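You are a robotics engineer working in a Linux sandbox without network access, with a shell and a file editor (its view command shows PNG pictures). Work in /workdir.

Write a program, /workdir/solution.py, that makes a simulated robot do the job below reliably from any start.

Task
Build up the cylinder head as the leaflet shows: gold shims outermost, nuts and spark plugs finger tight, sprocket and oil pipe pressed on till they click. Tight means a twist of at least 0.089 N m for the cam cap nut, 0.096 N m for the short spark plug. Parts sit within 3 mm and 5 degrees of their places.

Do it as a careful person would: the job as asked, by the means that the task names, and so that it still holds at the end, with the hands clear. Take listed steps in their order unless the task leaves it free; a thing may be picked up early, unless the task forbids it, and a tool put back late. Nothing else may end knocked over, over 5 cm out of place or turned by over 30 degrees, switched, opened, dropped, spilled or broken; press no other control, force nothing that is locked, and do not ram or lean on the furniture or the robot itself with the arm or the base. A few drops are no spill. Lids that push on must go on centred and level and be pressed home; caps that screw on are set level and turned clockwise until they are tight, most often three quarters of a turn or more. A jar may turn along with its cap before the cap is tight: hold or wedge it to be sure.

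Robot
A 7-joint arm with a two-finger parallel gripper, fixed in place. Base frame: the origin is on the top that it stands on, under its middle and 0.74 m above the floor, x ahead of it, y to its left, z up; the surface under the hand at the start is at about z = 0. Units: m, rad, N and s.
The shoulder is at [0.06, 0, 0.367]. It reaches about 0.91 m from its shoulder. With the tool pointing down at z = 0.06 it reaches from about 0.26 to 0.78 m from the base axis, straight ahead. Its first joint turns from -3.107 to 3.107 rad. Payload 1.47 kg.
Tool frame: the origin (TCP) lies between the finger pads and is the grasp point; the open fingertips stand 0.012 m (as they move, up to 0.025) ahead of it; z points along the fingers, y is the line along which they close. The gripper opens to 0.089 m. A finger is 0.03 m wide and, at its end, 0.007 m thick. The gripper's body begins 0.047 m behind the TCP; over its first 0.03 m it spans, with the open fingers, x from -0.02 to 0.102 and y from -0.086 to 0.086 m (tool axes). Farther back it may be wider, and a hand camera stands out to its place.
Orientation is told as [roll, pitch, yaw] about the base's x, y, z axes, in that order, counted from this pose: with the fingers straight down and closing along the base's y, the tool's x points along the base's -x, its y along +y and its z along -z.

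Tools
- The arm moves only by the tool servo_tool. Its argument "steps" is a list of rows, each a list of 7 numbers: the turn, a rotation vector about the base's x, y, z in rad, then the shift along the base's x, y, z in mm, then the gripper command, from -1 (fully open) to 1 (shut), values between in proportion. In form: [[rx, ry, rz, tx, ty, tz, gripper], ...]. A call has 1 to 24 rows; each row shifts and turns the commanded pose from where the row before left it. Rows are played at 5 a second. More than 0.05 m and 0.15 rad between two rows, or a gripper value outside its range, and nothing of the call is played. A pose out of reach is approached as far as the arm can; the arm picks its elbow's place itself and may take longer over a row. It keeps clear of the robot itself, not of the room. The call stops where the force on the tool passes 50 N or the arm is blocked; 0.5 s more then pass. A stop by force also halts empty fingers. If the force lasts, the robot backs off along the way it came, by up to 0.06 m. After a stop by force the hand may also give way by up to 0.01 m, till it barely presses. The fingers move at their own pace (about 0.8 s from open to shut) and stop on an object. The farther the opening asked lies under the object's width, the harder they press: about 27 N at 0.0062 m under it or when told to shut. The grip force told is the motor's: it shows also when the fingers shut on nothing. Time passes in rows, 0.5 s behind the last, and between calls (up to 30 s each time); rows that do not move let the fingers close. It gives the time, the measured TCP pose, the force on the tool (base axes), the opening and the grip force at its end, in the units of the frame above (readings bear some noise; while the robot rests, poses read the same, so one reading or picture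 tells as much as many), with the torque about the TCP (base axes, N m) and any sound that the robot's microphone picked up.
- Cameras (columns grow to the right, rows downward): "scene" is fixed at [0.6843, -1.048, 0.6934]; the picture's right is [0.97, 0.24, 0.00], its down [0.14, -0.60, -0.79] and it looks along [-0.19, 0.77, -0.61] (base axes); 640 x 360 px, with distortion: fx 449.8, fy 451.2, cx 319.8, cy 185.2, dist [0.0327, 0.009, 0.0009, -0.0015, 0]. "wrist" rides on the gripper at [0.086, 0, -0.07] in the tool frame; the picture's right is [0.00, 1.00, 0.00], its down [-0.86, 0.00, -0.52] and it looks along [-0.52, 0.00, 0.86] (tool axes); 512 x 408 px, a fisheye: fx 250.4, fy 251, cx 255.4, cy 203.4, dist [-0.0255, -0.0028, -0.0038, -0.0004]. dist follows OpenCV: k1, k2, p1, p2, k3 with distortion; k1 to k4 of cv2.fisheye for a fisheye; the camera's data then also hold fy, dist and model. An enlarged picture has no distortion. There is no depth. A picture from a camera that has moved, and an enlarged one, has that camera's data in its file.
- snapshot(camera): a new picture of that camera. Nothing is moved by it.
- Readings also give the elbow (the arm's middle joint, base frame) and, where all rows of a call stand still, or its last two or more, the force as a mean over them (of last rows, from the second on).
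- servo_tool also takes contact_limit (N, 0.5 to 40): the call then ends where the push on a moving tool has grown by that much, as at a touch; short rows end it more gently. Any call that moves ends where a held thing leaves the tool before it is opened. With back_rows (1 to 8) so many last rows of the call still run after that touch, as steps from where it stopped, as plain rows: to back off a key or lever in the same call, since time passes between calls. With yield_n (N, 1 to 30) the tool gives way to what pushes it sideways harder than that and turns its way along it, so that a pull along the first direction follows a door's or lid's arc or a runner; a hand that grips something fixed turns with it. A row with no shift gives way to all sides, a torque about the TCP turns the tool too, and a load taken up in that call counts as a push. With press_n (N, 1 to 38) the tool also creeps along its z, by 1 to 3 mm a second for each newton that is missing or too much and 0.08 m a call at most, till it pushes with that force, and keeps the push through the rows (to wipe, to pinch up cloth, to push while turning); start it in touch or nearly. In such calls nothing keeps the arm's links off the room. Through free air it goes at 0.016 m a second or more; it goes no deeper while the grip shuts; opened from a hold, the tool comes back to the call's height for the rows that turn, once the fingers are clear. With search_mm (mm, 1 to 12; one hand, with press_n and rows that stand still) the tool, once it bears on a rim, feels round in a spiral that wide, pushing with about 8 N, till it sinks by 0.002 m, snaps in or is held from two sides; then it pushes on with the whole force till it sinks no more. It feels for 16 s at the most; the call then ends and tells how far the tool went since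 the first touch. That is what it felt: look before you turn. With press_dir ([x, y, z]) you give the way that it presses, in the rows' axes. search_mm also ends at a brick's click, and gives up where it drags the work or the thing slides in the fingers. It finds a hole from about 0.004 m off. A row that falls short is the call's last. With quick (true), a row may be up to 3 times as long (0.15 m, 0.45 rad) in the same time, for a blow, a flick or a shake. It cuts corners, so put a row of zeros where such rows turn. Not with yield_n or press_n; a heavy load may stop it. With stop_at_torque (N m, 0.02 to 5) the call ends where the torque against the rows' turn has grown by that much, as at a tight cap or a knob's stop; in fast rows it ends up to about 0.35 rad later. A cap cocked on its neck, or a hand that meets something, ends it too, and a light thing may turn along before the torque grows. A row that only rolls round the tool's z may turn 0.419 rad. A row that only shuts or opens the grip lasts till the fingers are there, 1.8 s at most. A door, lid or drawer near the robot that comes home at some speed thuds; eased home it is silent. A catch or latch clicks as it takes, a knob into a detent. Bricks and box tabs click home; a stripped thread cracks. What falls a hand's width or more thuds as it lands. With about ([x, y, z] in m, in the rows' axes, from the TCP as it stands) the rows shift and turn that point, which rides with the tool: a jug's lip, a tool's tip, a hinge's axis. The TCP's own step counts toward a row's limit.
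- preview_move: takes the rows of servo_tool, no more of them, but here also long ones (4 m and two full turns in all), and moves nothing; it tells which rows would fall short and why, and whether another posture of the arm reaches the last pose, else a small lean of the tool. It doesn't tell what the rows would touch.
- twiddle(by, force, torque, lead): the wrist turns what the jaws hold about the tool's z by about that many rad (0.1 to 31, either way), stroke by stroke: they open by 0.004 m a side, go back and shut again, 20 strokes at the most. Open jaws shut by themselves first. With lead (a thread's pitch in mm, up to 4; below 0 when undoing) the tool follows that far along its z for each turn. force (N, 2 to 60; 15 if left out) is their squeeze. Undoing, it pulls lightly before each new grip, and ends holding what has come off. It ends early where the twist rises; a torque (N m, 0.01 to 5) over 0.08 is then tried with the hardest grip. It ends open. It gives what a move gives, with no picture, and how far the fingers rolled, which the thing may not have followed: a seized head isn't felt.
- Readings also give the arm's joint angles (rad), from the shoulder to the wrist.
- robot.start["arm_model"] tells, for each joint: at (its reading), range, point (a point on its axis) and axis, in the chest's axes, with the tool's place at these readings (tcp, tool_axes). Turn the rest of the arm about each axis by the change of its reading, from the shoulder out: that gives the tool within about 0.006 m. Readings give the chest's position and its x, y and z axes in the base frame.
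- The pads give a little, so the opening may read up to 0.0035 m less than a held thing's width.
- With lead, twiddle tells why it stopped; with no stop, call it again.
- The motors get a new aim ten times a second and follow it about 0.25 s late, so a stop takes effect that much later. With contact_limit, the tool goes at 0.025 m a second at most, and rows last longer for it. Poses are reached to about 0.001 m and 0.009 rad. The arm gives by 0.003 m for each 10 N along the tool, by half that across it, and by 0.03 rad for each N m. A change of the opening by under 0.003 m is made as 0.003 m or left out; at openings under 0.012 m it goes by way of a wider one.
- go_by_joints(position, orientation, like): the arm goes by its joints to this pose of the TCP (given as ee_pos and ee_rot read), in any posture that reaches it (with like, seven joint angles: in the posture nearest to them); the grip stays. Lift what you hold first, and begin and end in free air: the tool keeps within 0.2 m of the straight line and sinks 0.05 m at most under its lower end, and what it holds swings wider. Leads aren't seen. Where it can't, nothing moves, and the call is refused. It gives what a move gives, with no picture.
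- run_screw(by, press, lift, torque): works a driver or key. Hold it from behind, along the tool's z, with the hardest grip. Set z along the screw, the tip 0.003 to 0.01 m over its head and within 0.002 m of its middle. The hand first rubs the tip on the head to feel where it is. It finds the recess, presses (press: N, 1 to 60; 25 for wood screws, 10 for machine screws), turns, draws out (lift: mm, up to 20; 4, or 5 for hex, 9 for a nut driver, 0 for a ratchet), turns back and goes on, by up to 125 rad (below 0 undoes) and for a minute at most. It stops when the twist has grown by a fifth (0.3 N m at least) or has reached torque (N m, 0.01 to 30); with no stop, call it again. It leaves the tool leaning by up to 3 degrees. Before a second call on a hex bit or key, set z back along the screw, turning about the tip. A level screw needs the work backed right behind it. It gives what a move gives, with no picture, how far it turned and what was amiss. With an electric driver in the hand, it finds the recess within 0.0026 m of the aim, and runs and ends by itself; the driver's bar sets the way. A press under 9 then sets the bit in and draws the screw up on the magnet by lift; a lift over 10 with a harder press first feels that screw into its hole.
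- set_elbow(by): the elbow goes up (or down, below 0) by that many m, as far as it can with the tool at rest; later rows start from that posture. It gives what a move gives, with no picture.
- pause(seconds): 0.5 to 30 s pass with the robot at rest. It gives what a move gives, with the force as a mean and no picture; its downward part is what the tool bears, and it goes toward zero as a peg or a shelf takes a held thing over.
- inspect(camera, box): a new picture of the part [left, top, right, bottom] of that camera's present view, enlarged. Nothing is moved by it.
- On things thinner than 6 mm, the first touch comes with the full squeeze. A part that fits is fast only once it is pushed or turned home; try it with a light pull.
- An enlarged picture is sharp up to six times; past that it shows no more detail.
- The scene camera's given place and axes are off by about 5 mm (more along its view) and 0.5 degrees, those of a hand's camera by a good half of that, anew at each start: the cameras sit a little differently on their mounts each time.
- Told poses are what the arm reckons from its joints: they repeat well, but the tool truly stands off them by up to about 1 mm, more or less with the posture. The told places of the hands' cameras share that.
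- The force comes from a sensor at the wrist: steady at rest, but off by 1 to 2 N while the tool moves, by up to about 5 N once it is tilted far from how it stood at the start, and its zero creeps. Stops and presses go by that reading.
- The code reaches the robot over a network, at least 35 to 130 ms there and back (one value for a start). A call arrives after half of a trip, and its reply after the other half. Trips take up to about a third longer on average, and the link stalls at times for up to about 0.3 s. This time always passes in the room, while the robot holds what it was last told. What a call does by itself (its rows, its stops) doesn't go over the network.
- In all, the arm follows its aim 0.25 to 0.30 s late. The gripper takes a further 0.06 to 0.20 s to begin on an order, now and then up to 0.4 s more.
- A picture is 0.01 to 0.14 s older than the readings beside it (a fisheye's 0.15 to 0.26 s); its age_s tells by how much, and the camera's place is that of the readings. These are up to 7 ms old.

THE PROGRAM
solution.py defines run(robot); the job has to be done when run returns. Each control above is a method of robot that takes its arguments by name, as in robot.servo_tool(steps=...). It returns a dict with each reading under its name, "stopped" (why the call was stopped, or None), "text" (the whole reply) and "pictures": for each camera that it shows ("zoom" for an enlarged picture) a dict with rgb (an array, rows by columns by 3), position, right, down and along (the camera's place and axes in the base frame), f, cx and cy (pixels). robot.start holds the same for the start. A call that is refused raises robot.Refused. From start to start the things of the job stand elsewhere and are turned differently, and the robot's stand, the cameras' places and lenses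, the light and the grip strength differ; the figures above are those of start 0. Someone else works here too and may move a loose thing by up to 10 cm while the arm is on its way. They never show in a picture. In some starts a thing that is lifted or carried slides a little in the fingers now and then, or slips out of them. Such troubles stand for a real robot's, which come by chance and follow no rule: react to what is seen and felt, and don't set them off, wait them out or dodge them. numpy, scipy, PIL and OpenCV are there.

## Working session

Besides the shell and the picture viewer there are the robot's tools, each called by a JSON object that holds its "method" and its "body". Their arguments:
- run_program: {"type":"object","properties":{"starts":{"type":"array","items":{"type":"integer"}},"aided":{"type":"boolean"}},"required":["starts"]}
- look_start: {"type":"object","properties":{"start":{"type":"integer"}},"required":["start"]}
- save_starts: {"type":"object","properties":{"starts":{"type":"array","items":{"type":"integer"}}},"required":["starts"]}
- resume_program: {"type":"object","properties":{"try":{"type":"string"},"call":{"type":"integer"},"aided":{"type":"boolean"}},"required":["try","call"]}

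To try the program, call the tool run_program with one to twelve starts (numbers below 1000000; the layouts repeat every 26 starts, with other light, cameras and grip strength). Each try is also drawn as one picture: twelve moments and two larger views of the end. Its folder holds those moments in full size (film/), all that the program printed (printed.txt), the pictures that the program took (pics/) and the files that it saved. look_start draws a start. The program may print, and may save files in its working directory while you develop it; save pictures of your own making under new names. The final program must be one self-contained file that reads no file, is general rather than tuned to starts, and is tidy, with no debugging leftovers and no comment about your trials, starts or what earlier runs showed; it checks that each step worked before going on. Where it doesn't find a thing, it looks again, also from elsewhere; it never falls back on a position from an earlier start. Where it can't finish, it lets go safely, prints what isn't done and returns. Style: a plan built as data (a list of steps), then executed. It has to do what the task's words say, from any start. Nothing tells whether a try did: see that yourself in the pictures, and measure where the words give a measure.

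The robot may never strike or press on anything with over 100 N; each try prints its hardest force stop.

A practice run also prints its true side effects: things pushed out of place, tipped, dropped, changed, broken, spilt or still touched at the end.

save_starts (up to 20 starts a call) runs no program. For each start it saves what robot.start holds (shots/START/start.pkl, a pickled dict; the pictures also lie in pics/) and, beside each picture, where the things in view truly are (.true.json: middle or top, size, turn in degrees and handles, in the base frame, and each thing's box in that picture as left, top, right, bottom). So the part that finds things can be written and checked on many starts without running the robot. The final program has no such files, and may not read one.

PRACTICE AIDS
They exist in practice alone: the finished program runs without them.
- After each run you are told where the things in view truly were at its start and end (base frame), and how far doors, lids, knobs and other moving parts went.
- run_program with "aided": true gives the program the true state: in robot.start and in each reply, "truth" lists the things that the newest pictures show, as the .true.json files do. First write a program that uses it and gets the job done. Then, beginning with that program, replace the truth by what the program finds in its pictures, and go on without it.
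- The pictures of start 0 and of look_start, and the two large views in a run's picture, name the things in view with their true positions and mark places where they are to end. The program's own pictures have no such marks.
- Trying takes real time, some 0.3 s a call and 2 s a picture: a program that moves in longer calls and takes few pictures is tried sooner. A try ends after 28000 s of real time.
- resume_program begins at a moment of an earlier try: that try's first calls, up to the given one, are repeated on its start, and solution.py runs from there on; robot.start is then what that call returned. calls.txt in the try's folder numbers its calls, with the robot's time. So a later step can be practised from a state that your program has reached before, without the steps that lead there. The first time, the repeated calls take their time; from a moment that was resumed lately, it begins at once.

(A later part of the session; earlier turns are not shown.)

```bash
cd /workdir; cat src/70_fitter*
```

```text
# ---------------------------------------------------------------- taking, fitting and fastening

TRIES = 20
NUDGES = (0, 0, 0), (0, 1.3, 0), (0, -1.3, 0), (1.3, 0, 0), (-1.3, 0, 0)    # how far beside the way in one try after another aims
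SINK = 0.8      # how much deeper than the pinch the hand is sent, as it ends a little short
LEAD, TIGHT = 1.25, 0.13    # the threads' pitch in mm, and the twist to end at in N m


class Fitter:
    def __init__(self, robot):
        self.hand = Hand(robot)
        self.bench = Bench(self.hand)
        self.scout, self.planner = Scout(self.bench), Planner(self.bench)
        self.troubles = (Setback, robot.Refused, ValueError, cv2.error)     # the last two: a picture with nothing in it to fit
        self.move = None

    def is_done(self, step):
        return (step.part is not None and step.has_reached(self.bench.head, step.part.pose, HOME)
                and (step.fast or not (step.thread or step.clicks)))

    def persist(self, step, work, is_done):
        """Works till it is done and the hand is empty, and sets things right after each setback. Tells whether it got there."""
        for _ in range(TRIES):
            try:
                self.recover(step)
                if not is_done(step):
                    work(step)
            except self.troubles as trouble:
                print(f"{step}: {trouble}")
                self.planner.shunned += [self.move.pick.tool, self.move.put.tool] if self.move else []
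            if is_done(step) and not self.bench.held:
                return True
        return False

    def carry_out(self, step, later_steps):
        for later in later_steps if step.overhangs else ():
            self.persist(later, self.move_aside, lambda later: not self.overhung(later.kind))
        self.hand.heard_click = False
        if not self.persist(step, self.work_on, self.is_done):
            raise DeadEnd("too many tries came to nothing")

    def overhung(self, kind):
        return [part for part in self.bench.parts
                if part.kind is kind and OVERHANG.distance(apply(inv(self.bench.head), part.centre[None]))[0] < 0]

    def move_aside(self, step):
        part = self.overhung(step.kind)[0]
        if part.looks or self.scout.verify(part):
            self.pick_up(part, self.planner.move_aside(part, step))
            self.set_down(self.move.put, self.move.put.tool @ self.move.in_hand)

    def work_on(self, step):
        """Takes a part once, and brings it as near to the end of the step as that grip allows."""
        part = step.part or self.scout.loose_part(step.kind)
        move = self.planner.move_for(part, step)
        self.pick_up(part, move)
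        if not move.to_seat:
            step.part, part.fitted = None, False
            self.set_down(move.put, move.put.tool @ move.in_hand)
            return
        self.insert(step)
        to_screw = step.thread and self.present_hold().axial
        if to_screw:
            self.check_thread(step)
        step.part, part.fitted = part, True
        if step.clicks and not step.pressed_free:
            step.fast = self.click(step)
        if to_screw:
            step.fast = self.screw(step)
        self.let_go(move.put)
        self.scout.gauge(step)
        if step.pressed_free and step.has_reached(self.bench.head, part.pose, step.play):
            self.press(step)

    def pick_up(self, part, move):
        hand, bench, self.move = self.hand, self.bench, move
        part.troubles += 1
        if move is None:
            part.looks = 0
            raise Setback(f"there is no way to take the {part.kind.name}")
        way, out = move.pick.way, unit(move.pick.way)
        bench.travel(pose(way) @ move.pick.tool, move.pick.opening)
        if not self.scout.track(part) and part.looks < 2 and not part.fitted:
            self.scout.verify(part)
            raise Setback("it is not as it was")
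        tool = part.pose @ inv(move.in_hand)
        if distance(tool, move.pick.tool) > 2.5 and not self.planner.room(tool, move.hold, bench.obstacles([part]), way):
            raise Setback("it has shifted")
        hand.line(pose(way) @ tool)
        hand.advance(pose(-SINK * out) @ tool, 10, 5)
        reached = (hand.tool[:3, 3] - tool[:3, 3]) @ out < 2
        if not (reached and self.grip(part, tool)):
            bench.held, is_void = None, hand.opening < 2
            hand.set_opening(move.pick.opening)
            hand.line(pose(way) @ tool)
            part.looks = 0
            if not reached:
                self.scout.search_near(part.centre)
            elif is_void and part.troubles > 2 and not part.fitted:
                self.scout.disbelieve(part)
            raise Setback("the fingers did not get it" if reached else "the fingers met something")
        if not part.fitted:
            hand.follow([pose(share * way + lift * EZ) @ hand.aim for share, lift in ((0.2, 2), (1, 2), (1, 10))])
            self.check_held()

    def grip(self, part, tool):
        """Shuts the fingers. They have the part if they stop at its width, or wider on a part that is seen to lie skewed in them."""
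        hand, bench, hold = self.hand, self.bench, self.move.hold
        hand.set_opening(0)
        for aside in np.copysign(1, apply(inv(hand.tool), tool[:3, 3])[0]) * np.array([1.6, -3.2]) if part.kind.snug else ():
            if hand.opening > hold.width + 2.5:
                hand.set_opening(hand.opening + 6)
                hand.line(hand.aim @ shift(aside), rests=1)
                hand.set_opening(0)
        if not -3.5 < hand.opening - hold.width < hold.skew + 2.5:
            return False
        offset = apply(inv(hand.tool), tool[:3, 3])
        bench.held, bench.in_hand = part, shift(offset[0], 0, offset[2]) @ self.move.in_hand
        return self.scout.sight_grip() or hand.opening < hold.width + 2.5

    def present_hold(self):
        return replace(self.move.hold, tool=inv(self.bench.in_hand))

    def has_lost_hold(self):
        return self.hand.opening < self.move.hold.width - 4.5

    def check_held(self):
        if self.has_lost_hold():
            raise Setback("it slipped out of the fingers")

    def check_slide(self, step):
        """A part that has slid in the fingers must still leave them room at the seat, and a screwed one be held square."""
        bench, move, hold = self.bench, self.move, self.present_hold()
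        if distance(bench.in_hand, move.in_hand) > 2.5 or np.linalg.norm(rotvec_between(bench.in_hand, move.in_hand)) > 0.07:
            tool = step.correction(move.put.tool @ bench.in_hand, move.put.tool @ move.in_hand) @ move.put.tool
            if step.thread and not step.stands and not hold.axial or not self.planner.room(tool, hold, bench.obstacles()):
                raise Setback("it has slid in the fingers")

    def set_down(self, stance, goal):
        """Sets the held part down at that pose."""
        hand, bench, part = self.hand, self.bench, self.bench.held
        bench.travel(pose(stance.way) @ goal @ inv(bench.in_hand))
        self.check_held()
        self.scout.sight_slip(hand.picture(apply(hand.tool @ bench.in_hand, part.kind.shape.centre), part.kind.shape.radius + 15))
        tool = goal @ inv(bench.in_hand)
        hand.line(pose(0.4 * stance.way) @ tool)
        hand.advance(shift(z=-2) @ tool, 3, 4)
        self.let_go(stance)
        part.looks = 0
        if stance is not self.move.pick:
            part.pose = settled(part.kind, part.pose, bench.head)

    def let_go(self, stance):
        hand, bench = self.hand, self.bench
        bench.held.pose = hand.tool @ bench.in_hand
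        bench.held = None
        if hand.command > 0.99:
            hand.set_opening(stance.opening)
        hand.line(pose(stance.way) @ hand.aim, rests=1)

    def insert(self, step):
        """Brings the held part in as far as it goes without being screwed or clicked."""
        hand, bench = self.hand, self.bench
        if step.part and step.has_reached(bench.head, step.part.pose, step.engage) and self.push_in(step, bench.head):
            return
        step.part, bench.held.fitted = None, False
        for nudge in NUDGES:
            self.back_out(step)
            T = nearest_to(self.move.put.tool @ bench.in_hand, step.pose_at(bench.head, step.standoff) @ step.kind.symmetries)
            bench.travel(step.correction(self.move.put.tool @ bench.in_hand, T) @ self.move.put.tool)
            if self.push_in(step, self.line_up(step, step.axes(bench.head) @ nudge * step.guided)):
                return
        raise Setback("it does not go in")

    def line_up(self, step, nudge):
        """Brings the held part square before its seat, just short of touching. Gives the head frame as seen from there."""
        for _ in range(4):
            self.check_held()
            head, T = self.scout.sight_seat(step)
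            self.check_slide(step)
            goal = nearest_to(T, pose(nudge) @ step.pose_at(head, step.engage + 3) @ step.kind.symmetries)
            gap, aside = step.gap_of(pose(nudge) @ head, T)
            self.hand.line(step.correction(T, goal) @ self.hand.aim, 15, rests=1)
            if gap < step.engage + 6 and aside < 0.8:
                break
        return head

    def push_in(self, step, head):
        hand, bench, out, free_force = self.hand, self.bench, step.out(head), self.hand.force

        def gap():
            return step.gap_of(head, hand.tool @ bench.in_hand)[0]

        goal = pose(-out * (max(gap() - step.thread, 0) + 2)) @ hand.aim
        for _ in range(4):
            before = gap()
            hand.line(goal, 3 if step.engage > 10 else 1.5, contact_limit=step.push)
            if gap() < step.thread + step.play or before - gap() < 1:
                break
        if gap() > step.thread + step.play and step.feels:
            hand.follow([], rests=2, press_n=10, search_mm=3, press_dir=(-out).tolist())
            hand.aim = hand.tool
        hand.ease(free_force)
        self.check_held()
        short, aside = step.gap_of(head, hand.tool @ bench.in_hand)
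        if short > step.engage + 2 and step.guided:     # it touched early, so it hangs lower in the fingers than it seemed
            bench.in_hand = pose(-min(short - step.engage, 5) * out @ hand.tool[:3, :3]) @ bench.in_hand
        return short < step.thread + step.play and aside < 4.5

    def back_out(self, step):
        gap, aside = step.gap_of(self.bench.head, self.hand.tool @ self.bench.in_hand)
        if -20 < gap < step.standoff and aside < 12:
            self.hand.line(pose(step.out(self.bench.head) * (step.standoff - gap)) @ self.hand.aim, 10)

    def click(self, step):
        """Pushes on, harder each time, till the part is heard to click."""
        hand, out, free_force = self.hand, step.out(self.bench.head), self.hand.force
        stiffness = 1.4 + 1.6 * (out @ hand.tool[:3, 2]) ** 2
        for force in step.clicks:
            if not hand.heard_click:
                hand.line(pose(-out * (force / stiffness + 3)) @ hand.aim, 1.5, contact_limit=force)
                hand.ease(free_force)
        return hand.heard_click

    def press(self, step):
        hand, stance = self.hand, self.planner.to_press(step.part)
        if stance is None:
            raise Setback("there is no way to press it")
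        self.bench.travel(pose(stance.way) @ stance.tool, 0)
        hand.line(shift(z=6) @ stance.tool)
        hand.advance(shift(z=-3) @ stance.tool, 2, 3)
        step.fast = self.click(step)
        hand.line(pose(stance.way) @ stance.tool, rests=1)
        self.scout.gauge(step)

    def check_thread(self, step):
        """A part that sits on its thread can't be slid along it; a nut that can is upside down."""
        hand, bench, part = self.hand, self.bench, self.bench.held
        start, free_force = hand.tool, hand.force
        is_deep = step.gap_of(bench.head, start @ bench.in_hand)[0] < step.thread - 2.5
        hand.line(pose(step.out(bench.head) * (5 if is_deep else -5)) @ hand.aim, 1, rests=1, contact_limit=4.5)
        if distance(hand.tool, start) < 3.5:
            hand.ease(free_force)
            return
        if part.kind.twin is not None:
            part.pose, bench.in_hand = part.pose @ part.kind.twin, bench.in_hand @ part.kind.twin
        step.part, part.fitted = None, False
        raise Setback("it does not catch the thread")

    def screw(self, step):
        """Turns the part till the twist rises. Short of the thread's end, that counts only if it recurs with the fingers higher up."""
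        hand, part, has_risen = self.hand, step.part, False
        lowest, left = (step.pose_at(self.bench.head, 0) @ self.move.hold.tool)[2, 3], max(step.thread - part.screwed, 0)
        for _ in range(5):
            had_risen, (rolled, has_risen) = has_risen, hand.twiddle(min(left / LEAD * 2 * PI + 6, 25), TIGHT, LEAD)
            part.screwed += rolled / (2 * PI) * LEAD
            left = max(step.thread - part.screwed, 0)
            if has_risen and (left < 0.2 or had_risen and rolled < 1):
                return True
            hand.line(shift(z=np.clip(lowest + left + has_risen - hand.aim[2, 3], 0, 3)) @ hand.aim, rests=1)
        return False

    def recover(self, step):
        """Empties the hand after a try that came to nothing."""
        hand, bench, part = self.hand, self.bench, self.bench.held
        if part is None:
            return
        hand.aim = hand.tool
        if self.has_lost_hold():
            self.let_go(Stance(hand.tool, 20, 0, HOVER * EZ))
            self.scout.trace_dropped(part, step)
        elif part.fitted:
            self.let_go(self.move.pick)
        else:
            self.back_out(step)
            self.scout.find_head_again()
            put = self.planner.put_away(part, self.present_hold(), step)
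            self.set_down(put or self.move.pick, put.tool @ bench.in_hand if put else part.pose)

    def withdraw(self, step):
        """Leaves the hand empty and well above the work."""
        for _ in range(3):
            try:
                self.recover(step)
                self.hand.line(shift(z=max(0, 260 - self.hand.aim[2, 3])) @ self.hand.aim)
                return
            except self.troubles as trouble:
                print(f"{step}: {trouble}")


def run(robot):
    plan, fitter = build_plan(), Fitter(robot)
    step = plan[0]
    try:
        fitter.scout.find_head()
        fitter.scout.survey()
        for k, step in enumerate(plan):
            fitter.carry_out(step, plan[k + 1:])
    except (DeadEnd, *fitter.troubles) as trouble:
        print(f"Stopped: {trouble}.")
    fitter.withdraw(step)
    undone = [str(step) for step in plan if not fitter.is_done(step)]
    print("Not done: " + "; ".join(undone) if undone else "The cylinder head is built up.")
```

```bash
cd /workdir; cat src/60_grasp*
```

```text
# ---------------------------------------------------------------- choosing how to take a part and where to put it

HOVER = 40.0
LEAN_RANGE, LEAST_HANDY_LEAN = np.radians((-52, 63)), np.radians(-36)
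# Room beside each pad, distance of the hand from other things, and the dislike of having no more than that.
ROOMS = ((2.0, -4.0, 3.0), (2.5, 0.3, 1.0), (4.0, 1.2, 0.25), (5.0, 3.0, 0.0))
SET_DOWN_COST, AWKWARD = 1.2, 2.5
LOBES_CLEAR = np.radians([*range(-90, 91, 15), 180])    # the rolls at which no lobe keeps the camshaft off its saddles


@dataclass(eq=False)
class Hold:
    tool: np.ndarray    # in the part's frame
    width: float
    cost: float = 0.0
    skew: float = 0.0   # how much wider than that the part is until the pads have turned it square

    def boxes(self, gap):
        return hand_boxes(self.width, self.width + self.skew + 2 * gap)

    @property
    def axial(self):
        return abs(self.tool[2, 2]) > 0.997 and np.hypot(*apply(self.tool, (0, 0, 20))[:2]) < 2.2


@dataclass
class Stance:
    tool: np.ndarray
    opening: float
    cost: float
    way: np.ndarray     # from there to where the hand hovers before and after


@dataclass
class Move:
    hold: Hold
    pick: Stance
    put: Stance
    in_hand: np.ndarray     # the part in the tool frame
    to_seat: bool = False

    @property
    def cost(self):
        return self.hold.cost + self.pick.cost + self.put.cost


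@lru_cache
def holds_of(kind):
    """Every way of pinching the part in which nothing but the pads touches it."""
    holds = []
    for point, closing, width, dislike in kind.pinches:
        frame = pose(point) @ turn(align(EY, closing) if closing[1] > -1 else PI * EZ)
        boxes = hand_boxes(width + 1.5, width + 1.5)
        for swing, aside, bite in itertools.product(headings(360, 10), (0, -6, 6, -11, 11), kind.bites):
            tool = frame @ rot_y(swing) @ shift(-aside, 0, bite - finger_reach(width))
            if not touches(boxes, apply(inv(tool), kind.shape.skin), 0 * HAND_MARGINS):
                holds.append(Hold(tool, width, dislike + 0.003 * aside ** 2 + 0.02 * (max(kind.bites) - bite)))
    return holds


def retreat_of(tool):
    """The way out of a pinch: as nearly upward as the pads allow."""
    return unit(EZ - tool[2, 1] * tool[:3, 1])


def settled(kind, T, head):
    """How a part that is let go at that pose comes to lie."""
    up = T[:3, :3] @ kind.ups[np.argmax(kind.ups @ T[2, :3])]
    weight = apply(T, kind.shape.balance)
    return shift(*weight[:2], ground(apply(inv(head), weight))) @ resting(kind.shape, turn(align(up, EZ)) @ pose(rotation=T[:3, :3]))


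class Planner:
    def __init__(self, bench):
        self.bench, self.arm = bench, bench.arm
        self.shunned = []   # tool poses at which something went wrong

    def ranked(self, tools, extra=0.0):
        """The tool poses that the arm may well reach, the handiest first: (cost, pose)."""
        x, y, z, place = np.moveaxis(tools[:, :3], -1, 0)
        lean, bank = np.arctan2(x[:, 2], -z[:, 2]), np.arcsin(y[:, 2].clip(-1, 1))
        wrist = (place - 200 * z - self.arm.shoulder)[:, :2]
        side = np.abs(wrap(heading_of(y.T) + PI / 2 - heading_of(wrist.T)))
        stretch = self.arm.stretch(tools)
        cost = extra + lean ** 2 * np.where(lean < 0, 1.6, 0.8) + 5 * bank ** 2 + 0.04 * side ** 2
        cost += 2 * (side - 2.6).clip(0) + 6 * (stretch - 0.92).clip(0) + (lean < LEAST_HANDY_LEAN)
        for T in self.shunned:
            cost += 0.8 * np.exp(-(((tools - T)[:, :3] / (0.5, 0.5, 0.5, 15)) ** 2).sum((1, 2)))
        valid = ((LEAN_RANGE[0] < lean) & (lean < LEAN_RANGE[1]) & (np.abs(bank) < 0.7) & (side < 3.0)
                 & (stretch < FULL_STRETCH) & (np.linalg.norm(wrist, axis=1) > NEAREST_WRIST))
        return [(cost[k], tools[k]) for k in np.argsort(cost) if valid[k]]

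    def room(self, tool, hold, cloud, way=None, way_in=np.zeros(3)):
        """The best stance at the pose that the hand can get to and leave that way (else upward), and get to from `way_in`."""
        stance, way = None, HOVER * retreat_of(tool) if way is None else way
        path = [s * way for s in (0, 0.3, 0.6, 1)] + [way + 40 * EZ] + [way_in, way_in / 2] * int(way_in.any())
        for gap, margin, dislike in ROOMS:
            boxes = hold.boxes(gap)
            if not all(self.bench.is_clear(pose(offset) @ tool, boxes, cloud, margin, min(margin, 0.3)) for offset in path):
                break
            stance = Stance(tool, hold.width + hold.skew + 2 * gap, dislike, way)
        return stance

    def comes_free(self, part, way, cloud):
        """Whether the part, taken out that way and then upward, gets past what hangs over it. It slides off a stud."""
        shape = part.kind.shape
        roof = cloud[cloud[:, 2] > apply(part.pose, shape.corners)[:, 2].max() + 1]
        roof = roof[np.linalg.norm((roof - part.centre)[:, :2], axis=1) < shape.radius + np.linalg.norm(way[:2])]
        roof = roof[nearness(roof, [(STUDS, self.bench.head)]) > 0.5]
        path = [s * way for s in (0.3, 0.6, 1)] + [way + z * EZ for z in (12, 24, 36, 48)]
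        return part.fitted or not any((shape.distance(apply(inv(part.pose), roof - offset)) < -1.5).any() for offset in path)

    def room_to_take(self, part, tool, hold, cloud):
        """The best stance for lifting the part. A banked hand may instead lift it straight up, one that leans far draw it back."""
        best, up, back = None, retreat_of(tool), np.cross(tool[:3, 1], retreat_of(tool))
        for way, dislike, is_open in ((HOVER * up, 0, True), (HOVER * EZ, 0.3, 0.1 < abs(tool[2, 1]) < 0.3),
                                      (6 * up - 55 * back * np.sign(back @ tool[:3, 2]), 0.8, tool[2, 2] > -0.8)):
            stance = is_open and (best is None or best.cost > 1) and self.room(tool, hold, cloud, way)
            if stance and self.comes_free(part, way, cloud) and (best is None or stance.cost + dislike < best.cost):
                best = replace(stance, cost=stance.cost + dislike)
        return best

    def best_stance(self, ranked, part, hold, cloud, limit, taking=False, way_in=np.zeros(3), dislike=lambda T: 0):
        best, screens = None, [(shape, inv(T)) for shape, T in self.bench.bodies([part]) if shape.radius > 100]
        for cost, tool in ranked:
            if cost >= limit:
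                break
            stance = self.room_to_take(part, tool, hold, cloud) if taking else self.room(tool, hold, cloud, way_in=way_in)
            if stance:
                hover = pose(stance.way) @ tool
                points, eye = apply(tool @ inv(hold.tool), part.kind.shape.core[:8]), apply(hover, CAMERA[:3, 3])
                hidden = np.any([shape.hides(apply(S, points), apply(S, eye)) for shape, S in screens], axis=0)
                stance.cost += cost + 1.2 * hidden.mean() * (not way_in.any())
                stance.cost += stance.cost < limit and dislike(tool @ inv(hold.tool))
                if stance.cost < limit and all(self.bench.posture(T, cloud) is not None for T in (tool, hover, pose(way_in) @ tool)):
                    best, limit = stance, stance.cost
        return best

    def choose(self, part, holds, puts_for, limit=np.inf, **terms):
        """The cheapest move; `puts_for` ranks the tool poses at which a hold may put the part."""
        cloud, options, best = self.bench.obstacles([part]), [], None
        for hold in holds:
            picks = self.ranked(part.pose @ part.kind.symmetries @ hold.tool)
            puts = picks and puts_for(hold)
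            if puts:
                options.append((hold.cost + picks[0][0] + puts[0][0], hold, picks, puts))
        for least, hold, picks, puts in sorted(options, key=lambda option: option[0]):
            if least >= limit:
                break
            pick = self.best_stance(picks, part, hold, cloud, limit - hold.cost - puts[0][0], taking=True)
            put = pick and self.best_stance(puts, part, hold, cloud, limit - hold.cost - pick.cost, **terms)
            if put:
                best = Move(hold, pick, put, inv(pick.tool) @ part.pose)
                limit = best.cost
        return best

    def move_for(self, part, step):
        """Straight to the seat where that is handy, else first to a better place or attitude on the bench."""
        direct = self.to_seat(part, step)
        if direct and (part.fitted or len(part.kind.homes) == 1 or direct.cost < AWKWARD + part.troubles):
            return direct
        return self.move_aside(part, step, direct)

    def move_aside(self, part, step, rival=None):
        move = self.to_bench(part, step, holds_of(part.kind), rival) or rival
        if move is None or move.pick.cost > AWKWARD:
            move = self.to_bench(part, step, self.odd_holds(part), move) or move
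        return move

    def odd_holds(self, part):
        """Shallow and skewed pinches, for a part that lies where the plain ones can't get it."""
        kind, holds, rng = part.kind, [], np.random.default_rng(part.troubles)
        skin, cloud = apply(part.pose, kind.shape.skin), self.bench.obstacles([part])
        for _ in range(20000):
            point, closing, width, dislike = kind.pinches[rng.integers(len(kind.pinches))]
            frame = part.pose @ rng.choice(kind.symmetries) @ pose(point)
            closing = frame[:3, :3] @ closing
            skew, lean, aside, bite = rng.uniform((-0.7, LEAST_HANDY_LEAN, -13, 2.5), (0.7, 0.9, 13, 6))
            heading = heading_of(closing) + rng.choice((-PI / 2, PI / 2)) + skew * abs(skew) / 0.7
            tool = pose(frame[:3, 3]) @ downward(heading, lean) @ shift(-aside, 0, bite - finger_reach(width))
            if abs(closing[2]) < 0.4 and self.ranked(tool[None]):
                x, y, z = apply(inv(tool), skin).T
                span = 2 * np.abs(y[(np.abs(x) < 16) & (z < finger_reach(width) + 1)]).max(initial=width / 2)
                hold = Hold(inv(part.pose) @ tool, width, dislike + 0.003 * aside ** 2 + 0.2 * (6 - bite) + 2 * skew ** 2, span - width)
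                if span < 80 and self.room_to_take(part, tool, hold, cloud):
                    holds.append(hold)
            if len(holds) == 200:
                break
        return holds

    def to_seat(self, part, step, limit=np.inf):
        bench, holds = self.bench, holds_of(part.kind)
        if step.thread and (part.fitted or not step.stands):
            holds = next(filter(None, (self.holds_to_screw(part, step, spare) for spare in (2, 1, 0, -1.5))), [])
        angles = LOBES_CLEAR if part.kind.lobed else headings(360, 360 / (ROUND if step.thread else part.kind.spins))
        seats = step.pose_at(bench.head, step.thread + step.play - 1.5) @ np.array([rot_z(a) for a in angles])
        move = self.choose(part, holds, lambda hold: self.ranked(seats @ hold.tool, part.kind.lobed * 0.4 * angles ** 2), limit,
                           way_in=step.out(bench.head) * step.standoff)
        return move and replace(move, to_seat=True)

    def holds_to_screw(self, part, step, spare):
        """The holds in which the fingers can turn the part home with so many mm to spare below them."""
        cloud, homes = self.bench.obstacles([part]), step.pose_at(self.bench.head, -spare) @ rolls(12)
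        return [hold for hold in holds_of(part.kind)
                if hold.axial and all(self.bench.is_clear(T, hold.boxes(4), cloud, -1, 0) for T in homes @ hold.tool)]

    def to_press(self, part):
        """The stance in which the shut fingertips bear on the top of a fitted part."""
        hold = Hold(shift(z=part.kind.shape.corners[:, 2].max() + finger_reach(0)) @ INVERTED, 0)
        return self.best_stance(self.ranked(part.pose @ rolls(4) @ hold.tool), part, hold, self.bench.obstacles([part]), np.inf)

    def to_bench(self, part, step, holds, rival):
        """A move, cheaper than the rival, that sets the part down on a free spot, as nearly in its final attitude as may be."""
        if not part.kind.rests:
            return None
        spots, top, cloud, known = self.free_spots(part), step.seat[2, :3], self.bench.obstacles([part]), {}

        def dislike(T):
            T = settled(part.kind, T, self.bench.head)
            key = tuple(np.r_[apply(T, part.kind.shape.balance) / 20, 5 * T[:3, :3] @ top].round())
            if key not in known:
                known[key] = 0 if abs(T[2, :3] @ top) > 0.5 else self.cost_of_lying(part, T, step, cloud)
            return known[key]

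        limit = rival.cost if rival else np.inf
        return self.choose(part, holds, lambda hold: self.bench_puts(part, hold, spots, top), limit, dislike=dislike)

    def cost_of_lying(self, part, T, step, cloud):
        """How hard it is to go on with a part that is left lying at that pose: it must be stood up, or go straight to its seat."""
        top = step.seat[2, :3]
        if (part.kind.ups @ top).max() < 0.5:
            before, part.pose = part.pose, T
            onward, part.pose = self.to_seat(part, step, AWKWARD - 0.3), before
            return 0 if onward else AWKWARD
        probe = pose(apply(T, part.kind.shape.centre) + 3 * EZ) @ downward(heading_of(T[:3, :3] @ top), -0.5) @ shift(z=-25)
        handy = self.ranked(probe[None])
        is_open = handy and handy[0][0] < 0.8 and self.room(probe, Hold(probe, 30), cloud)
        return 0 if is_open and self.bench.posture(probe, cloud) is not None else np.inf

    def put_away(self, part, hold, step):
        """Where a part that is in the hand may be set down; None for one that is better put back."""
        puts = [] if len(part.kind.homes) == 1 else self.bench_puts(part, hold, self.free_spots(part), step.seat[2, :3])
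        return self.best_stance(puts, part, hold, self.bench.obstacles([part]), np.inf)

    def bench_puts(self, part, hold, spots, top):
        """Ranked tool poses that set the part down. It may be let go leaning by less than would topple it."""
        kind, found = part.kind, []
        frames = np.array([pose(spot) @ roll for spot in spots for roll in rolls(ROUND)]).reshape(-1, 4, 4)
        turns, corners = np.arccos((kind.ups @ top).clip(-1, 1)), corners_of(hold.boxes(4))
        for (x, y, z), still_to_turn in zip(kind.ups @ hold.tool[:3, :3], turns - turns.min()):
            lean = np.arctan2(x, -z)
            for left in np.radians((0, 10, 20, 28)) if abs(y) < 0.05 else ():
                tool = downward(0, lean - np.sign(lean) * left)
                tool = pose(resting(kind.shape, tool @ inv(hold.tool))[:3, 3] - (tool @ inv(hold.tool))[:3, 3]) @ tool
                if left <= abs(lean) and (apply(tool, corners)[:, 2] > np.repeat(HAND_MARGINS, 8) + 1).all():
                    found += self.ranked(frames @ tool, 3 * left ** 2 + 4 * still_to_turn + SET_DOWN_COST)
        return sorted(found, key=lambda put: put[0])

    def free_spots(self, part):
        """A few places with room all round, well within reach and near the part."""
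        bench = self.bench
        local = grid((-420, 421), (-100, 230), 0, 15).reshape(-1, 3)
        local[:, 2] = ground(local)
        around = box((-1, 1), (-1, 1), (0,)) * (part.kind.shape.radius + 12)
        local = local[(ground(local[:, None] + around) == local[:, 2:]).all(1) & (OVERHANG.distance(local) > 15)]
        places, cloud = apply(bench.head, local), bench.obstacles([part])
        room = cKDTree(cloud[cloud[:, 2] > BOARD_TOP + 1, :2]).query(places[:, :2])[0] - part.kind.shape.radius
        reach = np.linalg.norm((places - self.arm.shoulder)[:, :2], axis=1)
        cost = (np.linalg.norm(places - part.centre, axis=1) / 400 / max(part.troubles, 1) + (60 - room).clip(0) / 20 + (130 - room).clip(0) / 200
                + (np.abs(reach - 500) - 120).clip(0) / 50 + (local[:, 2] == 0) * (0.4 + (-40 - local[:, 1]).clip(0) / 50))
        spots = []
        for k in np.argsort(cost):
            is_apart = all(np.linalg.norm(places[k] - spot) > 50 + 25 * len(spots) for spot in spots)
            if len(spots) < 6 and room[k] > 20 and reach[k] > 280 and is_apart:
                spots.append(places[k])
        return spots
```

```bash
cd /workdir; cat src/55_scout*
```

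```text
# ---------------------------------------------------------------- looking around

KIT_AREA, WIDE_AREA = ((-400, 400), (TABLE_EDGE + 2, 230)), ((-500, 500), (TABLE_EDGE + 2, 330))
FARTHEST = 860.0    # from the shoulder, for a part that can be taken
STATIONS = [(0, -90), (160, -90), (320, -90), (320, 135), (160, 135), (0, 135), (-160, 135), (-320, 135), (-320, -90), (-160, -90)]
MARKED, PLAIN, DOUBTFUL, ABSENT = 0.085, 0.06, -0.04, -0.3     # evidence for a part, as a share of its girth
SEEN, CLEARLY_SEEN, HEAD_SEEN = 0.45, 0.62, 0.22    # matches at which a thing counts as being where it is expected
HOME = 2.5      # the gap at which a part counts as seated


class Scout:
    """Finds the kit and keeps the bench's picture of it up to date."""

    def __init__(self, bench):
        self.bench, self.hand = bench, bench.hand
        self.mistaken = []      # parts that were not there when looked at from near

    def find_head(self):
        bench, hand = self.bench, self.hand
        hand.line(shift(z=max(0, 345 - hand.aim[2, 3])) @ hand.aim)
        for bench.head in board_guesses(View(hand.robot.start["pictures"]["scene"])):
            middle = apply(bench.head, (0, -20, DECK))
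            hand.by_joints(hand.arm.solve(bench.viewpoint(middle, 400)))
            views = [hand.picture(middle, 160)]
            fit = find_head(views[0], bench.head)
            if fit.match > 0.55:
                bench.head = levelled(fit.pose)
                views += [bench.look(apply(bench.head, (0, -20, DECK)), 125, 240, *way) for way in ((1.7, -0.3), (-1.7, 0.1))]
                hand.mounting, bench.head = calibrate(views, bench.head)
                return
        raise DeadEnd("the cylinder head was not found")

    def find_head_again(self):
        bench = self.bench
        fit = find_head(bench.look(apply(bench.head, (0, -20, DECK)), 170, 380), bench.head)
        if fit.match > SEEN and distance(fit.pose, bench.head) > 2.5:
            bench.move_head(levelled(fit.pose))

    def survey(self, side=0.0):
        """Looks over the whole bench for the parts that are missing, and after the first time also round about it."""
        bench, views, wide, is_first = self.bench, [], [], self.bench.leaflet is None
        for u, v in STATIONS:
            views.append(bench.look(apply(bench.head, (u, v, BOARD_TOP)), 165 if is_first else 195, 355, side))
            if is_first and v > 0 and abs(u) < 200:
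                wide.append(self.hand.picture(apply(bench.head, (u, 270, BOARD_TOP)), 260))
        if is_first:
            bench.leaflet = find_leaflet(wide, bench.head)
            bench.parts = [Part(kind, bench.head @ kind.homes[0], looks=1) for kind in KINDS.values() if len(kind.homes) == 1]
            for T in bench.head @ SHIMS[0].homes:
                shares = [tint_of(kind, T, views) for kind in SHIMS]
                if max(shares) > 0.3:
                    bench.parts.append(Part(SHIMS[np.argmax(shares)], T, looks=1))
        self.take_stock(views, *(KIT_AREA if is_first else WIDE_AREA), DOUBTFUL)

    def search_near(self, place):
        """Looks for missing parts as far around the place as a thing may be moved."""
        u, v, _ = apply(inv(self.bench.head), place)
        views = [self.bench.look(apply(self.bench.head, (u, v, BOARD_TOP)), 175, 355, side) for side in (-0.7, 0.7)]
        self.take_stock(views, (u - 150, u + 150), (max(v - 150, TABLE_EDGE + 2), v + 150), PLAIN)

    def search_head(self, part):
        """Looks for a part that may have fallen on the head. Tells whether it is there."""
        bench, kind, before = self.bench, part.kind, part.centre
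        middle, radius = apply(bench.head, cells_of(kind).mean(0) - 10 * EZ), max(125, 1.4 * kind.shape.radius)
        views = [self.fitted_to_head(bench.look(middle, radius, 145 + radius, side, slant))
                 for side, slant in ((-0.8, -0.5), (-0.8, 0.4), (0.8, 0.4), (0.8, -0.5))]
        fit = find_on_head(kind, views, bench.head, bench.bodies([part]))
        if fit.evidence < MARKED * kind.shape.girth:
            return False
        part.pose = fit.pose @ kind.twin if kind.twin is not None and fit.pose[2, 2] < 0 else fit.pose
        self.note_look(part, views, before)
        return True

    def search_holders(self, kind, place, reach):
        """Looks for a missing part in its holders within reach of the place. Tells whether it is there."""
        bench = self.bench
        for part in [Part(kind, bench.head @ T) for T in kind.homes]:
            is_vacant = all(np.linalg.norm(other.centre - part.centre) > 12 for other in bench.parts)
            if is_vacant and np.linalg.norm((part.centre - place)[:2]) < reach and self.examine(part):
                bench.parts.append(part)
                return True
        return False

    def take_stock(self, views, x, y, least):
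        bench = self.bench

        def convinces(kind, fit):
            centre = apply(fit.pose, kind.shape.centre)
            mistakes = sum(part.kind is kind and np.linalg.norm(part.centre - centre) < 10 for part in self.mistaken)
            is_in_reach = np.linalg.norm((centre - bench.arm.shoulder)[:2]) < FARTHEST
            return is_in_reach and fit.is_in_sight(kind.shape) and fit.evidence > (least + 0.12 * mistakes ** 2) * kind.shape.girth

        self.forget_missing(views)
        wanted = {kind: kind.count - sum(part.kind is kind for part in bench.parts) for kind in KINDS.values() if kind.rests}
        for kind, fit in find_parts({kind: n for kind, n in wanted.items() if n}, views, bench.head, bench.bodies(), x, y, convinces):
            bench.parts.append(Part(kind, fit.pose))

    def forget_missing(self, views):
        """Drops the loose parts that the pictures show not to be where they were."""
        bench = self.bench
        loose = [part for part in bench.parts if part.kind.rests and not part.fitted and part is not bench.held]
        for view in views:
            view.explain(bench.bodies(loose), bench.head)
        for part in loose:
            shape, near = part.kind.shape, showing(views, part.centre, 25)
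            fit = refine(shape, part.pose, near, slack=(2, 2, 0.3, 0.01, 0.01, 0.05), screens=bench.bodies([part]))
            if fit.evidence < ABSENT * shape.girth:
                bench.parts.remove(part)

    def loose_part(self, kind):
        """A part of that kind that has been seen from near: one astray on the head, else one that gave no trouble and stands upright."""
        bench = self.bench
        for attempt, side in enumerate((1.5, -1.5, 0.7, None)):
            while loose := [part for part in bench.parts if part.kind is kind and not part.fitted]:
                part = min(loose, key=lambda part: part.troubles - 0.9 * abs(part.pose[2, 2]) - 5 * is_on_head(part.centre, bench.head))
                if part.looks or self.verify(part):
                    return part
            if self.search_holders(kind, np.zeros(3), np.inf):
                return bench.parts[-1]
            if attempt == 1 and self.search_head(part := Part(kind, bench.head)):
                bench.parts.append(part)
                return part
            if side:
                self.survey(side)
        raise DeadEnd(f"no {kind.name} was found")

    def lose(self, part):
        self.bench.parts.remove(part)
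        if not self.search_holders(part.kind, part.centre, 40 + 2 * part.kind.shape.radius):
            self.search_near(part.centre)

    def trace_dropped(self, part, step):
        """Finds a part that fell out of the fingers."""
        if np.linalg.norm((part.centre - apply(step.pose_at(self.bench.head, 0), part.kind.shape.centre))[:2]) < 15:
            step.part, part.fitted, part.pose = part, True, step.pose_at(self.bench.head, step.engage)
            self.gauge(step)
        elif not (is_on_head(part.centre, self.bench.head, max(70, part.kind.shape.radius)) and self.trace_on_head(part, step)):
            self.trace_on_bench(part, step)

    def trace_on_head(self, part, step):
        """Tells whether the part is on the head, be it in the way in or astray."""
        if not self.search_head(part):
            return False
        part.fitted = step.is_entered(self.bench.head, part.pose)
        step.part, step.fast = (part, step.fast) if part.fitted else (None, False)
        return True

    def trace_on_bench(self, part, step):
        step.part, step.fast = None, False
        self.lose(part)
        if sum(other.kind is part.kind for other in self.bench.parts) < part.kind.count:
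            self.survey()

    def verify(self, part):
        """Examines a loose part, and looks for it round about if it is not there."""
        try:
            there = self.search_head(part) if is_on_head(part.centre, self.bench.head) else self.examine(part)
        except Setback:
            there = False
        if not there:
            self.disbelieve(part)
        return there

    def disbelieve(self, part):
        self.mistaken.append(part)
        self.lose(part)

    def examine(self, part):
        """Sees from two sides how a loose part lies. Tells whether it is there."""
        bench, kind, before = self.bench, part.kind, part.centre
        radius, others = kind.shape.radius + 25, bench.bodies([part])

        def rated(fit):
            edges = edge_support(kind.shape, fit.pose, views, others)
            merit = (fit.evidence + edges.evidence) / kind.shape.girth - 0.3 * (not is_stable(kind, fit.pose, bench.head, others))
            return merit, fit, edges

        views = [bench.look(before, radius, 160 + radius, *way) for way in ((-0.8, -0.5), (0.8, -0.2))]
        for view in views:
            view.explain(others, bench.head)
        fits = [refine(kind.shape, part.pose, views, (4, 3, 2, 1.2, 0.8), (3, 3, 0.3, 0.01, 0.01, 0.05), screens=others)]
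        fits += identify(kind, before, views, bench.head, others, reach=10, tries=9)
        merit, fit, edges = max(map(rated, fits), key=lambda rating: rating[0])
        is_plain = fit.evidence > PLAIN * kind.shape.girth or edges.match > CLEARLY_SEEN and edges.is_in_sight(kind.shape)
        if not is_plain or kind.tint and tint_of(kind, fit.pose, views) < 0.1:
            return False
        if edges.match < 0.7:   # it may lie on top of something
            raised = [rated(refine(kind.shape, shift(z=z) @ fit.pose, views, (5, 3, 2, 1.2, 0.8), screens=others)) for z in (0, 8, 16)]
            fit = max([(merit + 0.3, fit), *raised], key=lambda rating: rating[0])[1]
        turned = kind.twin is not None and fit.pose[:3, 2] @ part.pose[:3, 2] < -0.5
        part.pose = fit.pose @ kind.twin if turned else fit.pose
        self.note_look(part, views, before)
        return True

    def note_look(self, part, views, place_before):
        if part.kind.hollow:
            self.tell_ends(part, views)
        if part.kind.lobed:
            self.tell_roll(part, views)
        part.looks = 1 + part.looks * (np.linalg.norm(part.centre - place_before) < 3)

    def tell_ends(self, part, views):
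        bench, others = self.bench, self.bench.bodies([part])
        vote = right_way_round(part.kind, part.pose, views, others)
        along = wrap(heading_of(part.pose[:, 2]) - bench.arm.outward(part.centre))
        for side, slant in itertools.product([wrap(2 * along) / 2], (-0.7, 0.6)):
            if abs(vote) < 25:
                vote += right_way_round(part.kind, part.pose, [bench.look(part.centre, 30, 180, side, slant)], others)
        if vote < 0:
            part.pose = part.pose @ part.kind.twin

    def tell_roll(self, part, views):
        shape, others = part.kind.shape, self.bench.bodies([part])
        part.pose = max(part.pose @ rolls(ROUND), key=lambda T: edge_support(shape, T, views, others).evidence)

    def track(self, part):
        """Corrects the pose of the part under the hand. Tells whether it is still there, as far as can be seen."""
        shape = part.kind.shape
        view = self.hand.picture(part.centre, shape.radius + 15)
        fit = refine(shape, part.pose, [view], slack=(3, 3, 0.2, 0.01, 0.01, 0.03), screens=self.bench.bodies([part]))
        if not fit.is_in_sight(shape):
            return True
        if fit.match < SEEN or part.kind.tint and tint_of(part.kind, fit.pose, [view]) < 0.05:
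            return False
        part.pose = fit.pose
        return True

    def sight_grip(self):
        """Sees how the part sits in the fingers while it still lies where it was. Tells whether it was seen there."""
        bench, kind = self.bench, self.bench.held.kind
        view = self.hand.picture(apply(self.hand.tool @ bench.in_hand, kind.shape.centre), kind.shape.radius + 10)
        T, slack = view.tool @ bench.in_hand, (1.5, 1.5, 0.2, 0.01 + kind.sway, 0.01, 0.01)
        fit = refine(kind.shape, T, [view], (2, 1.2, 0.8), slack, levelled(T)[:3, :3], bench.bodies())
        if fit.match > SEEN:
            bench.in_hand = inv(view.tool) @ fit.pose
        return fit.match > SEEN

    def sight_slip(self, view):
        """Sees whether the held part has slid or swung between the pads."""
        bench, shape, sway, axes = self.bench, self.bench.held.kind.shape, self.bench.held.kind.sway, view.tool[:3, :3]
        T, screens, pinch = view.tool @ bench.in_hand, bench.bodies(), apply(view.tool, (0, 0, 18))
        firm = refine(shape, T, [view], (1.2, 0.8), (0.15, 0.15 + 10 * sway, 0.15, 0.002 + sway / 2, 0.002, 0.002), axes, screens)
        starts = [pose(-drop * retreat_of(view.tool)) @ turned_about(firm.pose, pinch, swing * axes[:, 1])
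                  for drop, swing in ((0, 0), (3, 0), (7, 0), (0, 0.12), (0, -0.12), (0, 0.25), (0, -0.25))]
        slid = max((refine(shape, S, [view], slack=(1, 0.3, 3, 0.004, 0.15, 0.004), axes=axes, screens=screens) for S in starts),
                   key=lambda fit: fit.evidence)
        moved = np.linalg.norm(apply(slid.pose, shape.corners) - apply(T, shape.corners), axis=1).max()
        marked = moved > 2.5 or np.linalg.norm(rotvec_between(T, slid.pose)) > 0.09
        bench.in_hand = inv(view.tool) @ (slid if marked and slid.match > max(firm.match + 0.12, SEEN) else firm).pose

    def sight_head(self, view):
        """The head frame as this picture shows it."""
        bench = self.bench
        screens = [(part.kind.shape, part.pose) for part in bench.parts if part.fitted and part is not bench.held]
        screens += [(bench.held.kind.shape, view.tool @ bench.in_hand)] if bench.held else []
        return refine(HEAD, bench.head, [view], (4, 3, 2, 1.2, 0.8), (3, 3, 0.3, 0.002, 0.002, 0.005), screens=screens)

    def fitted_to_head(self, view):
        """The view, with its camera placed by how the head shows in it."""
        head = self.sight_head(view)
        if head.match > HEAD_SEEN:
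            view.camera = self.bench.head @ inv(head.pose) @ view.camera
        return view

    def sight_seat(self, step):
        """The head frame and the held part's pose, both from one picture."""
        bench, shape = self.bench, step.kind.shape
        view = self.hand.picture(apply(step.pose_at(bench.head, step.engage), shape.centre), max(65, shape.radius + 20))
        self.sight_slip(view)
        fit = self.sight_head(view)
        if fit.match < HEAD_SEEN:
            raise Setback("the head is not where it was")
        if distance(fit.pose, bench.head) > 2.5:
            bench.move_head(levelled(fit.pose))
        return fit.pose, view.tool @ bench.in_hand

    def gauge(self, step):
        """Sees how far the part that was let go is from its seat."""
        bench, part, shape = self.bench, step.part, step.kind.shape
        radius, others, views = max(50, shape.radius + 15), bench.bodies([part]), []
        gaps = np.linspace(0, max(step.gap_of(bench.head, part.pose)[0], step.thread, 3), 3)
        axes, angles = step.axes(bench.head), headings(360, 30) if part.kind.lobed else headings(60 if step.thread else 1, 20)
        for way in (None, (1.3, -0.5), (-1.3, -0.5)):
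            view = bench.look(part.centre, radius, 150 + radius, *way) if way else self.hand.picture(part.centre, radius)
            views.append(self.fitted_to_head(view))
            starts = [step.pose_at(bench.head, gap) @ rot_z(roll) for gap in gaps for roll in angles]
            fit = max((refine(shape, T, views, (2, 1.2, 0.8), (0.3, 0.3, 3, 0.01, 0.01, 0.01), axes, others) for T in starts),
                      key=lambda fit: fit.evidence)
            if not step.guided:
                beside = slide(shape, step.pose_at(bench.head, 1), views, 14)[1]
                beside = refine(shape, beside, views, slack=(3, 3, 1, 0.05, 0.05, 0.05), screens=others)
                fit = beside if beside.match > fit.match + 0.12 else fit
            seen = fit.match > SEEN and not (part.kind.tint and tint_of(part.kind, fit.pose, views) < 0.05)
            if seen and step.has_reached(bench.head, fit.pose, HOME + step.thread * (not step.fast)):
                break
        if seen:
            part.pose = fit.pose
        if not (seen and step.has_reached(bench.head, part.pose, step.thread + step.play + 1)) and not self.trace_on_head(part, step) and not seen:
            self.trace_on_bench(part, step)
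        if not step.part:
            raise Setback("it is not on its seat")
```

```bash
cd /workdir; cat dev/dl.sh; dev/dl.sh 036_start65 200 | sed -n 1,400p | awk '{print}' | grep -n "" | sed -n 60,190p
```

```text
#!/bin/sh
grep "DROP\|SEARCH\|PRINT\|FAILED\|gauge.*LOST\|left the\|Trace\|Error\|END\|stock\|hardest\|heard: [tc]\|DOWN" /workdir/runs/$1/log.txt | grep -v "dropped on purpose" | sed 's/the commanded pose is now the measured one//' | cut -c1-${2:-200}
```

```bash
cd /workdir; dev/dl.sh 036_start65 220 | head -60; ls runs/036_start65; awk '$1>470 && $1<640' runs/036_start65/log.txt | cut -c1-220 | head -90
```

```text
  37.1 stock cap(-191,156,24 z1.0) cap(-219,-142,9 z-0.0) tapp(-95,83,26 z1.0) nut(-304,32,21 z1.0) tapp(-288,-150,13 z0.0) nut(-158,-123,21 z1.0) plug(137,48,27 z0.1) tapp(-34,-145,11 z1.0) nut(-355,20,6 z1.0) tapp(70,-
 140.0 PLAN tappet at (22, 0) (69.5,-154.7,13.3)z0.00 DOWN c2.4 w27 -19/0 o37 > 50/0 o37 at (-231.4,99.9,49.5) 11s
 174.7 PLAN tappet at (22, 0) (-289.3,-149.3,13.6)z0.00 DOWN c8.5 w27 10/14 o37 > 9/0 o37 at (419.5,-37.9,34.2) 8s
 222.6    said ['heard: thud', 'stopped in row 4: the held thing left the tool; '] at (-205.0,81.9,185.1) F (-0.2,-0.4,0.0) w0.0
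 222.6 PRINT tappet at (22, 0): it slipped out of the fingers
 230.4 stock cap(-191,156,24 z1.0) cap(-219,-142,9 z-0.0) nut(-304,32,21 z1.0) tapp(420,-44,13 z0.0) nut(-158,-123,21 z1.0) plug(137,48,27 z0.1) nut(-355,20,6 z1.0) nut(-190,10,21 z1.0) plug(183,-7,25 z-0.0) tapp(-242,10
 239.2 PLAN tappet at (22, 0) (-242.2,103.0,28.5)z0.00 DOWN c2.4 w27 -19/0 o37 > 50/0 o37 at (-290.5,142.5,49.5) 13s
 320.2 PLAN tappet at (78, 0) (420.8,-44.4,13.6)z0.00 DOWN c2.4 w27 -19/0 o37 > 50/0 o37 at (-275.1,215.0,34.5) 11s
 586.1 PRINT camshaft at (0, 0): it found no way there; nothing moved
 591.5 PRINT camshaft at (0, 0): it found no way there; nothing moved
 596.9 PRINT camshaft at (0, 0): it found no way there; nothing moved
 602.3 PRINT camshaft at (0, 0): it found no way there; nothing moved
 609.0 PRINT camshaft at (0, 0): it found no way there; nothing moved
 614.4 PRINT camshaft at (0, 0): it found no way there; nothing moved
 620.6 PRINT camshaft at (0, 0): it found no way there; nothing moved
 626.8 PRINT camshaft at (0, 0): it found no way there; nothing moved
 633.5 PRINT camshaft at (0, 0): it found no way there; nothing moved
 638.8 PRINT camshaft at (0, 0): it found no way there; nothing moved
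 646.0 PRINT camshaft at (0, 0): it found no way there; nothing moved
 653.1 PRINT camshaft at (0, 0): it found no way there; nothing moved
 659.9 PRINT camshaft at (0, 0): it found no way there; nothing moved
 665.8 PRINT camshaft at (0, 0): it found no way there; nothing moved
 673.2 PRINT camshaft at (0, 0): it found no way there; nothing moved
 680.7 PRINT camshaft at (0, 0): it found no way there; nothing moved
 687.4 PRINT camshaft at (0, 0): it found no way there; nothing moved
 694.4 PRINT camshaft at (0, 0): it found no way there; nothing moved
 701.2 PRINT camshaft at (0, 0): it found no way there; nothing moved
 707.9 PRINT camshaft at (0, 0): it found no way there; nothing moved
 707.9 PRINT Stopped: too many tries came to nothing.
 714.7 PRINT camshaft at (0, 0): it found no way there; nothing moved
 722.5 PRINT camshaft at (0, 0): it found no way there; nothing moved
 729.2 PRINT camshaft at (0, 0): it found no way there; nothing moved
 729.2 PRINT Not done: camshaft at (0, 0); cap at (-50, 0); cap at (50, 0); nut at (-50, -23); nut at (-50, 23); nut at (50, -23); nut at (50, 23); spacer at (108, 0); sprocket at (122, 0); oil pipe at (0, 35); plug at (
 729.2 END real 1418s
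calls.txt
film
film.png
joints.txt
log.txt
ov
pics
printed.txt
solution.py
state.pkl
 473.1   track True 0.97 len75 moved (-0.6,-0.0,0.0)  TRUE-est(0.1,0.7,-0.0) t0
 477.7   grip w22.3 0.94 dhand(-0.1,0.2,-0.0) (0.0,-0.2,-0.0)  TRUE-est(0.5,0.5,-0.1) t0
 482.6   seat 0.88/0.88 slid (0.0,-0.0,0.0) dhand(0.0,-0.0,0.0) (-0.0,-0.0,0.0) head 0.77 (-0.5,-0.3,0.3) off (2.0,-0.9,14.8)  TRUE-est(0.3,0.1,-0.3) t0
 484.1   seat 0.79/0.83 slid (-0.4,-0.1,0.5) dhand(0.0,-0.0,-0.0) (0.0,-0.0,-0.0) head 0.78 (-0.6,-0.2,0.2) off (-0.2,0.2,4.9)  TRUE-est(-0.4,-0.0,-0.2) t1
 487.0    said ['stopped in row 5: TOUCH'] at (77.1,-0.6,112.3) F (-0.6,-0.2,1.3) w22.3
 487.0   push True gap 1.4 aside 0.6 F (-0.6,-0.2,1.3)
 489.3   gauge views 1 best 0.89 head 0.73 gap 1.1 aside 0.1  TRUE-est(-0.4,-0.7,-1.1) t0
 494.5 examine plug True (137.1,48.3,24.8)z0.00 moved (0.2,-0.1,-2.5) ev 50 86 87 83 41 32 es 69/0.56 106/0.64 93/0.61 111/0.65 33/0.48 -18/0.36 
 494.5 ASIDE plug at (-50, -64) (137.1,48.3,24.8)z0.00 c1.7 w12 0/15 to (425.5,-46.0,33.0)
 507.8   track True 0.66 len333 moved (1.7,-0.1,-0.0) 
 512.4   grip w11.6 0.64 dhand(-1.6,-0.0,-0.1) (0.1,-0.0,-0.4) 
 520.9    said ['stopped in row 7: TOUCH'] at (426.0,-48.0,31.8) F (-0.0,-0.2,1.0) w11.6
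 523.0   set down 0.61/0.62/0.38/0.32/0.50/0.51/0.42/0.50
 530.7 examine plug True (182.8,-8.0,24.6)z0.02 moved (-0.0,-0.4,-0.4) ev 96 84 102 101 67 35 es 124/0.68 121/0.67 119/0.67 121/0.67 63/0.54 18/0.44 
 530.7 ASIDE plug at (-50, -64) (182.8,-8.0,24.6)z0.02 c2.2 w12 21/0 to (424.5,62.8,35.5)
 540.0   track True 0.67 len340 moved (-0.2,-0.6,0.0) 
 543.7    said ['stopped in row 5: TOUCH'] at (190.2,-13.0,48.6) F (-0.7,-0.7,1.1) w20.0
 545.8   grip w11.6 0.63 dhand(-0.2,-0.0,-0.1) (0.2,-0.1,-0.3) 
 552.1    said ['out of reach, approached as far as the arm can: row 1'] at (391.1,52.4,274.7) F (-0.4,-0.6,0.5) w11.6
 554.6   route [11, 7] -0.68 0.28 0.21 2.49 0.66 0.52 -2.27 pred 0.29 0.30 0.15 3.03 0.21 -0.54 -0.02 is 0.62 0.30 -0.22 3.04 -0.00 -0.54 0.18 room 50
 560.2   set down 0.59/0.67/0.58/0.49/0.54/0.67/0.54/0.46
 560.2 PLAN camshaft at (0, 0) (19.0,131.6,75.1)z0.00 seat c0.1 w17 0/0 o27 > 0/0 o27 at (0.0,-0.0,121.7) 2s
 567.1    said ['out of reach, approached as far as the arm can: row 1'] at (424.2,63.0,173.1) F (-0.2,0.1,0.6) w27.3
 571.2   route [4, 16] 0.61 0.32 -0.21 3.04 -0.00 -0.56 0.18 pred -1.31 0.13 0.32 2.55 -0.09 0.47 0.66 is -0.15 0.87 -1.18 2.07 -2.12 -0.97 2.81 room 50
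 571.2   track True 0.66 len1150 moved (-0.3,-1.0,0.0)  TRUE-est(0.5,0.8,-0.1) t90
 575.7   grip w17.7 0.61 dhand(0.4,-0.1,0.0) (0.0,0.1,0.1)  TRUE-est(0.8,0.3,-0.2) t90
 577.1   unwind -0.13 0.85 -1.19 2.07 -2.14 -0.98 2.83
 586.1 PRINT camshaft at (0, 0): it found no way there; nothing moved
 588.5   unwind 0.45 0.45 -1.56 1.81 -2.55 -1.13 2.60
 591.5   set down 
 591.5 PRINT camshaft at (0, 0): it found no way there; nothing moved
 593.7   unwind 0.46 0.43 -1.55 1.81 -2.57 -1.12 2.62
 596.9   set down 
 596.9 PRINT camshaft at (0, 0): it found no way there; nothing moved
 599.2   unwind 0.45 0.44 -1.55 1.81 -2.55 -1.13 2.61
 602.3   set down 
 602.3 PRINT camshaft at (0, 0): it found no way there; nothing moved
 605.7   unwind 0.43 0.44 -1.52 1.80 -2.57 -1.13 2.62
 609.0   set down 
 609.0 PRINT camshaft at (0, 0): it found no way there; nothing moved
 611.2   unwind 0.46 0.46 -1.58 1.81 -2.53 -1.14 2.60
 614.4   set down 
 614.4 PRINT camshaft at (0, 0): it found no way there; nothing moved
 617.6   unwind 0.43 0.45 -1.54 1.80 -2.55 -1.14 2.60
 620.6   set down 
 620.6 PRINT camshaft at (0, 0): it found no way there; nothing moved
 622.9   unwind 0.46 0.45 -1.56 1.81 -2.55 -1.13 2.61
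 626.8   set down 
 626.8 PRINT camshaft at (0, 0): it found no way there; nothing moved
 629.8   unwind 0.45 0.44 -1.55 1.81 -2.55 -1.13 2.61
 633.5   set down 
 633.5 PRINT camshaft at (0, 0): it found no way there; nothing moved
 635.9   unwind 0.46 0.43 -1.54 1.81 -2.57 -1.12 2.62
 638.8   set down 
 638.8 PRINT camshaft at (0, 0): it found no way there; nothing moved
```

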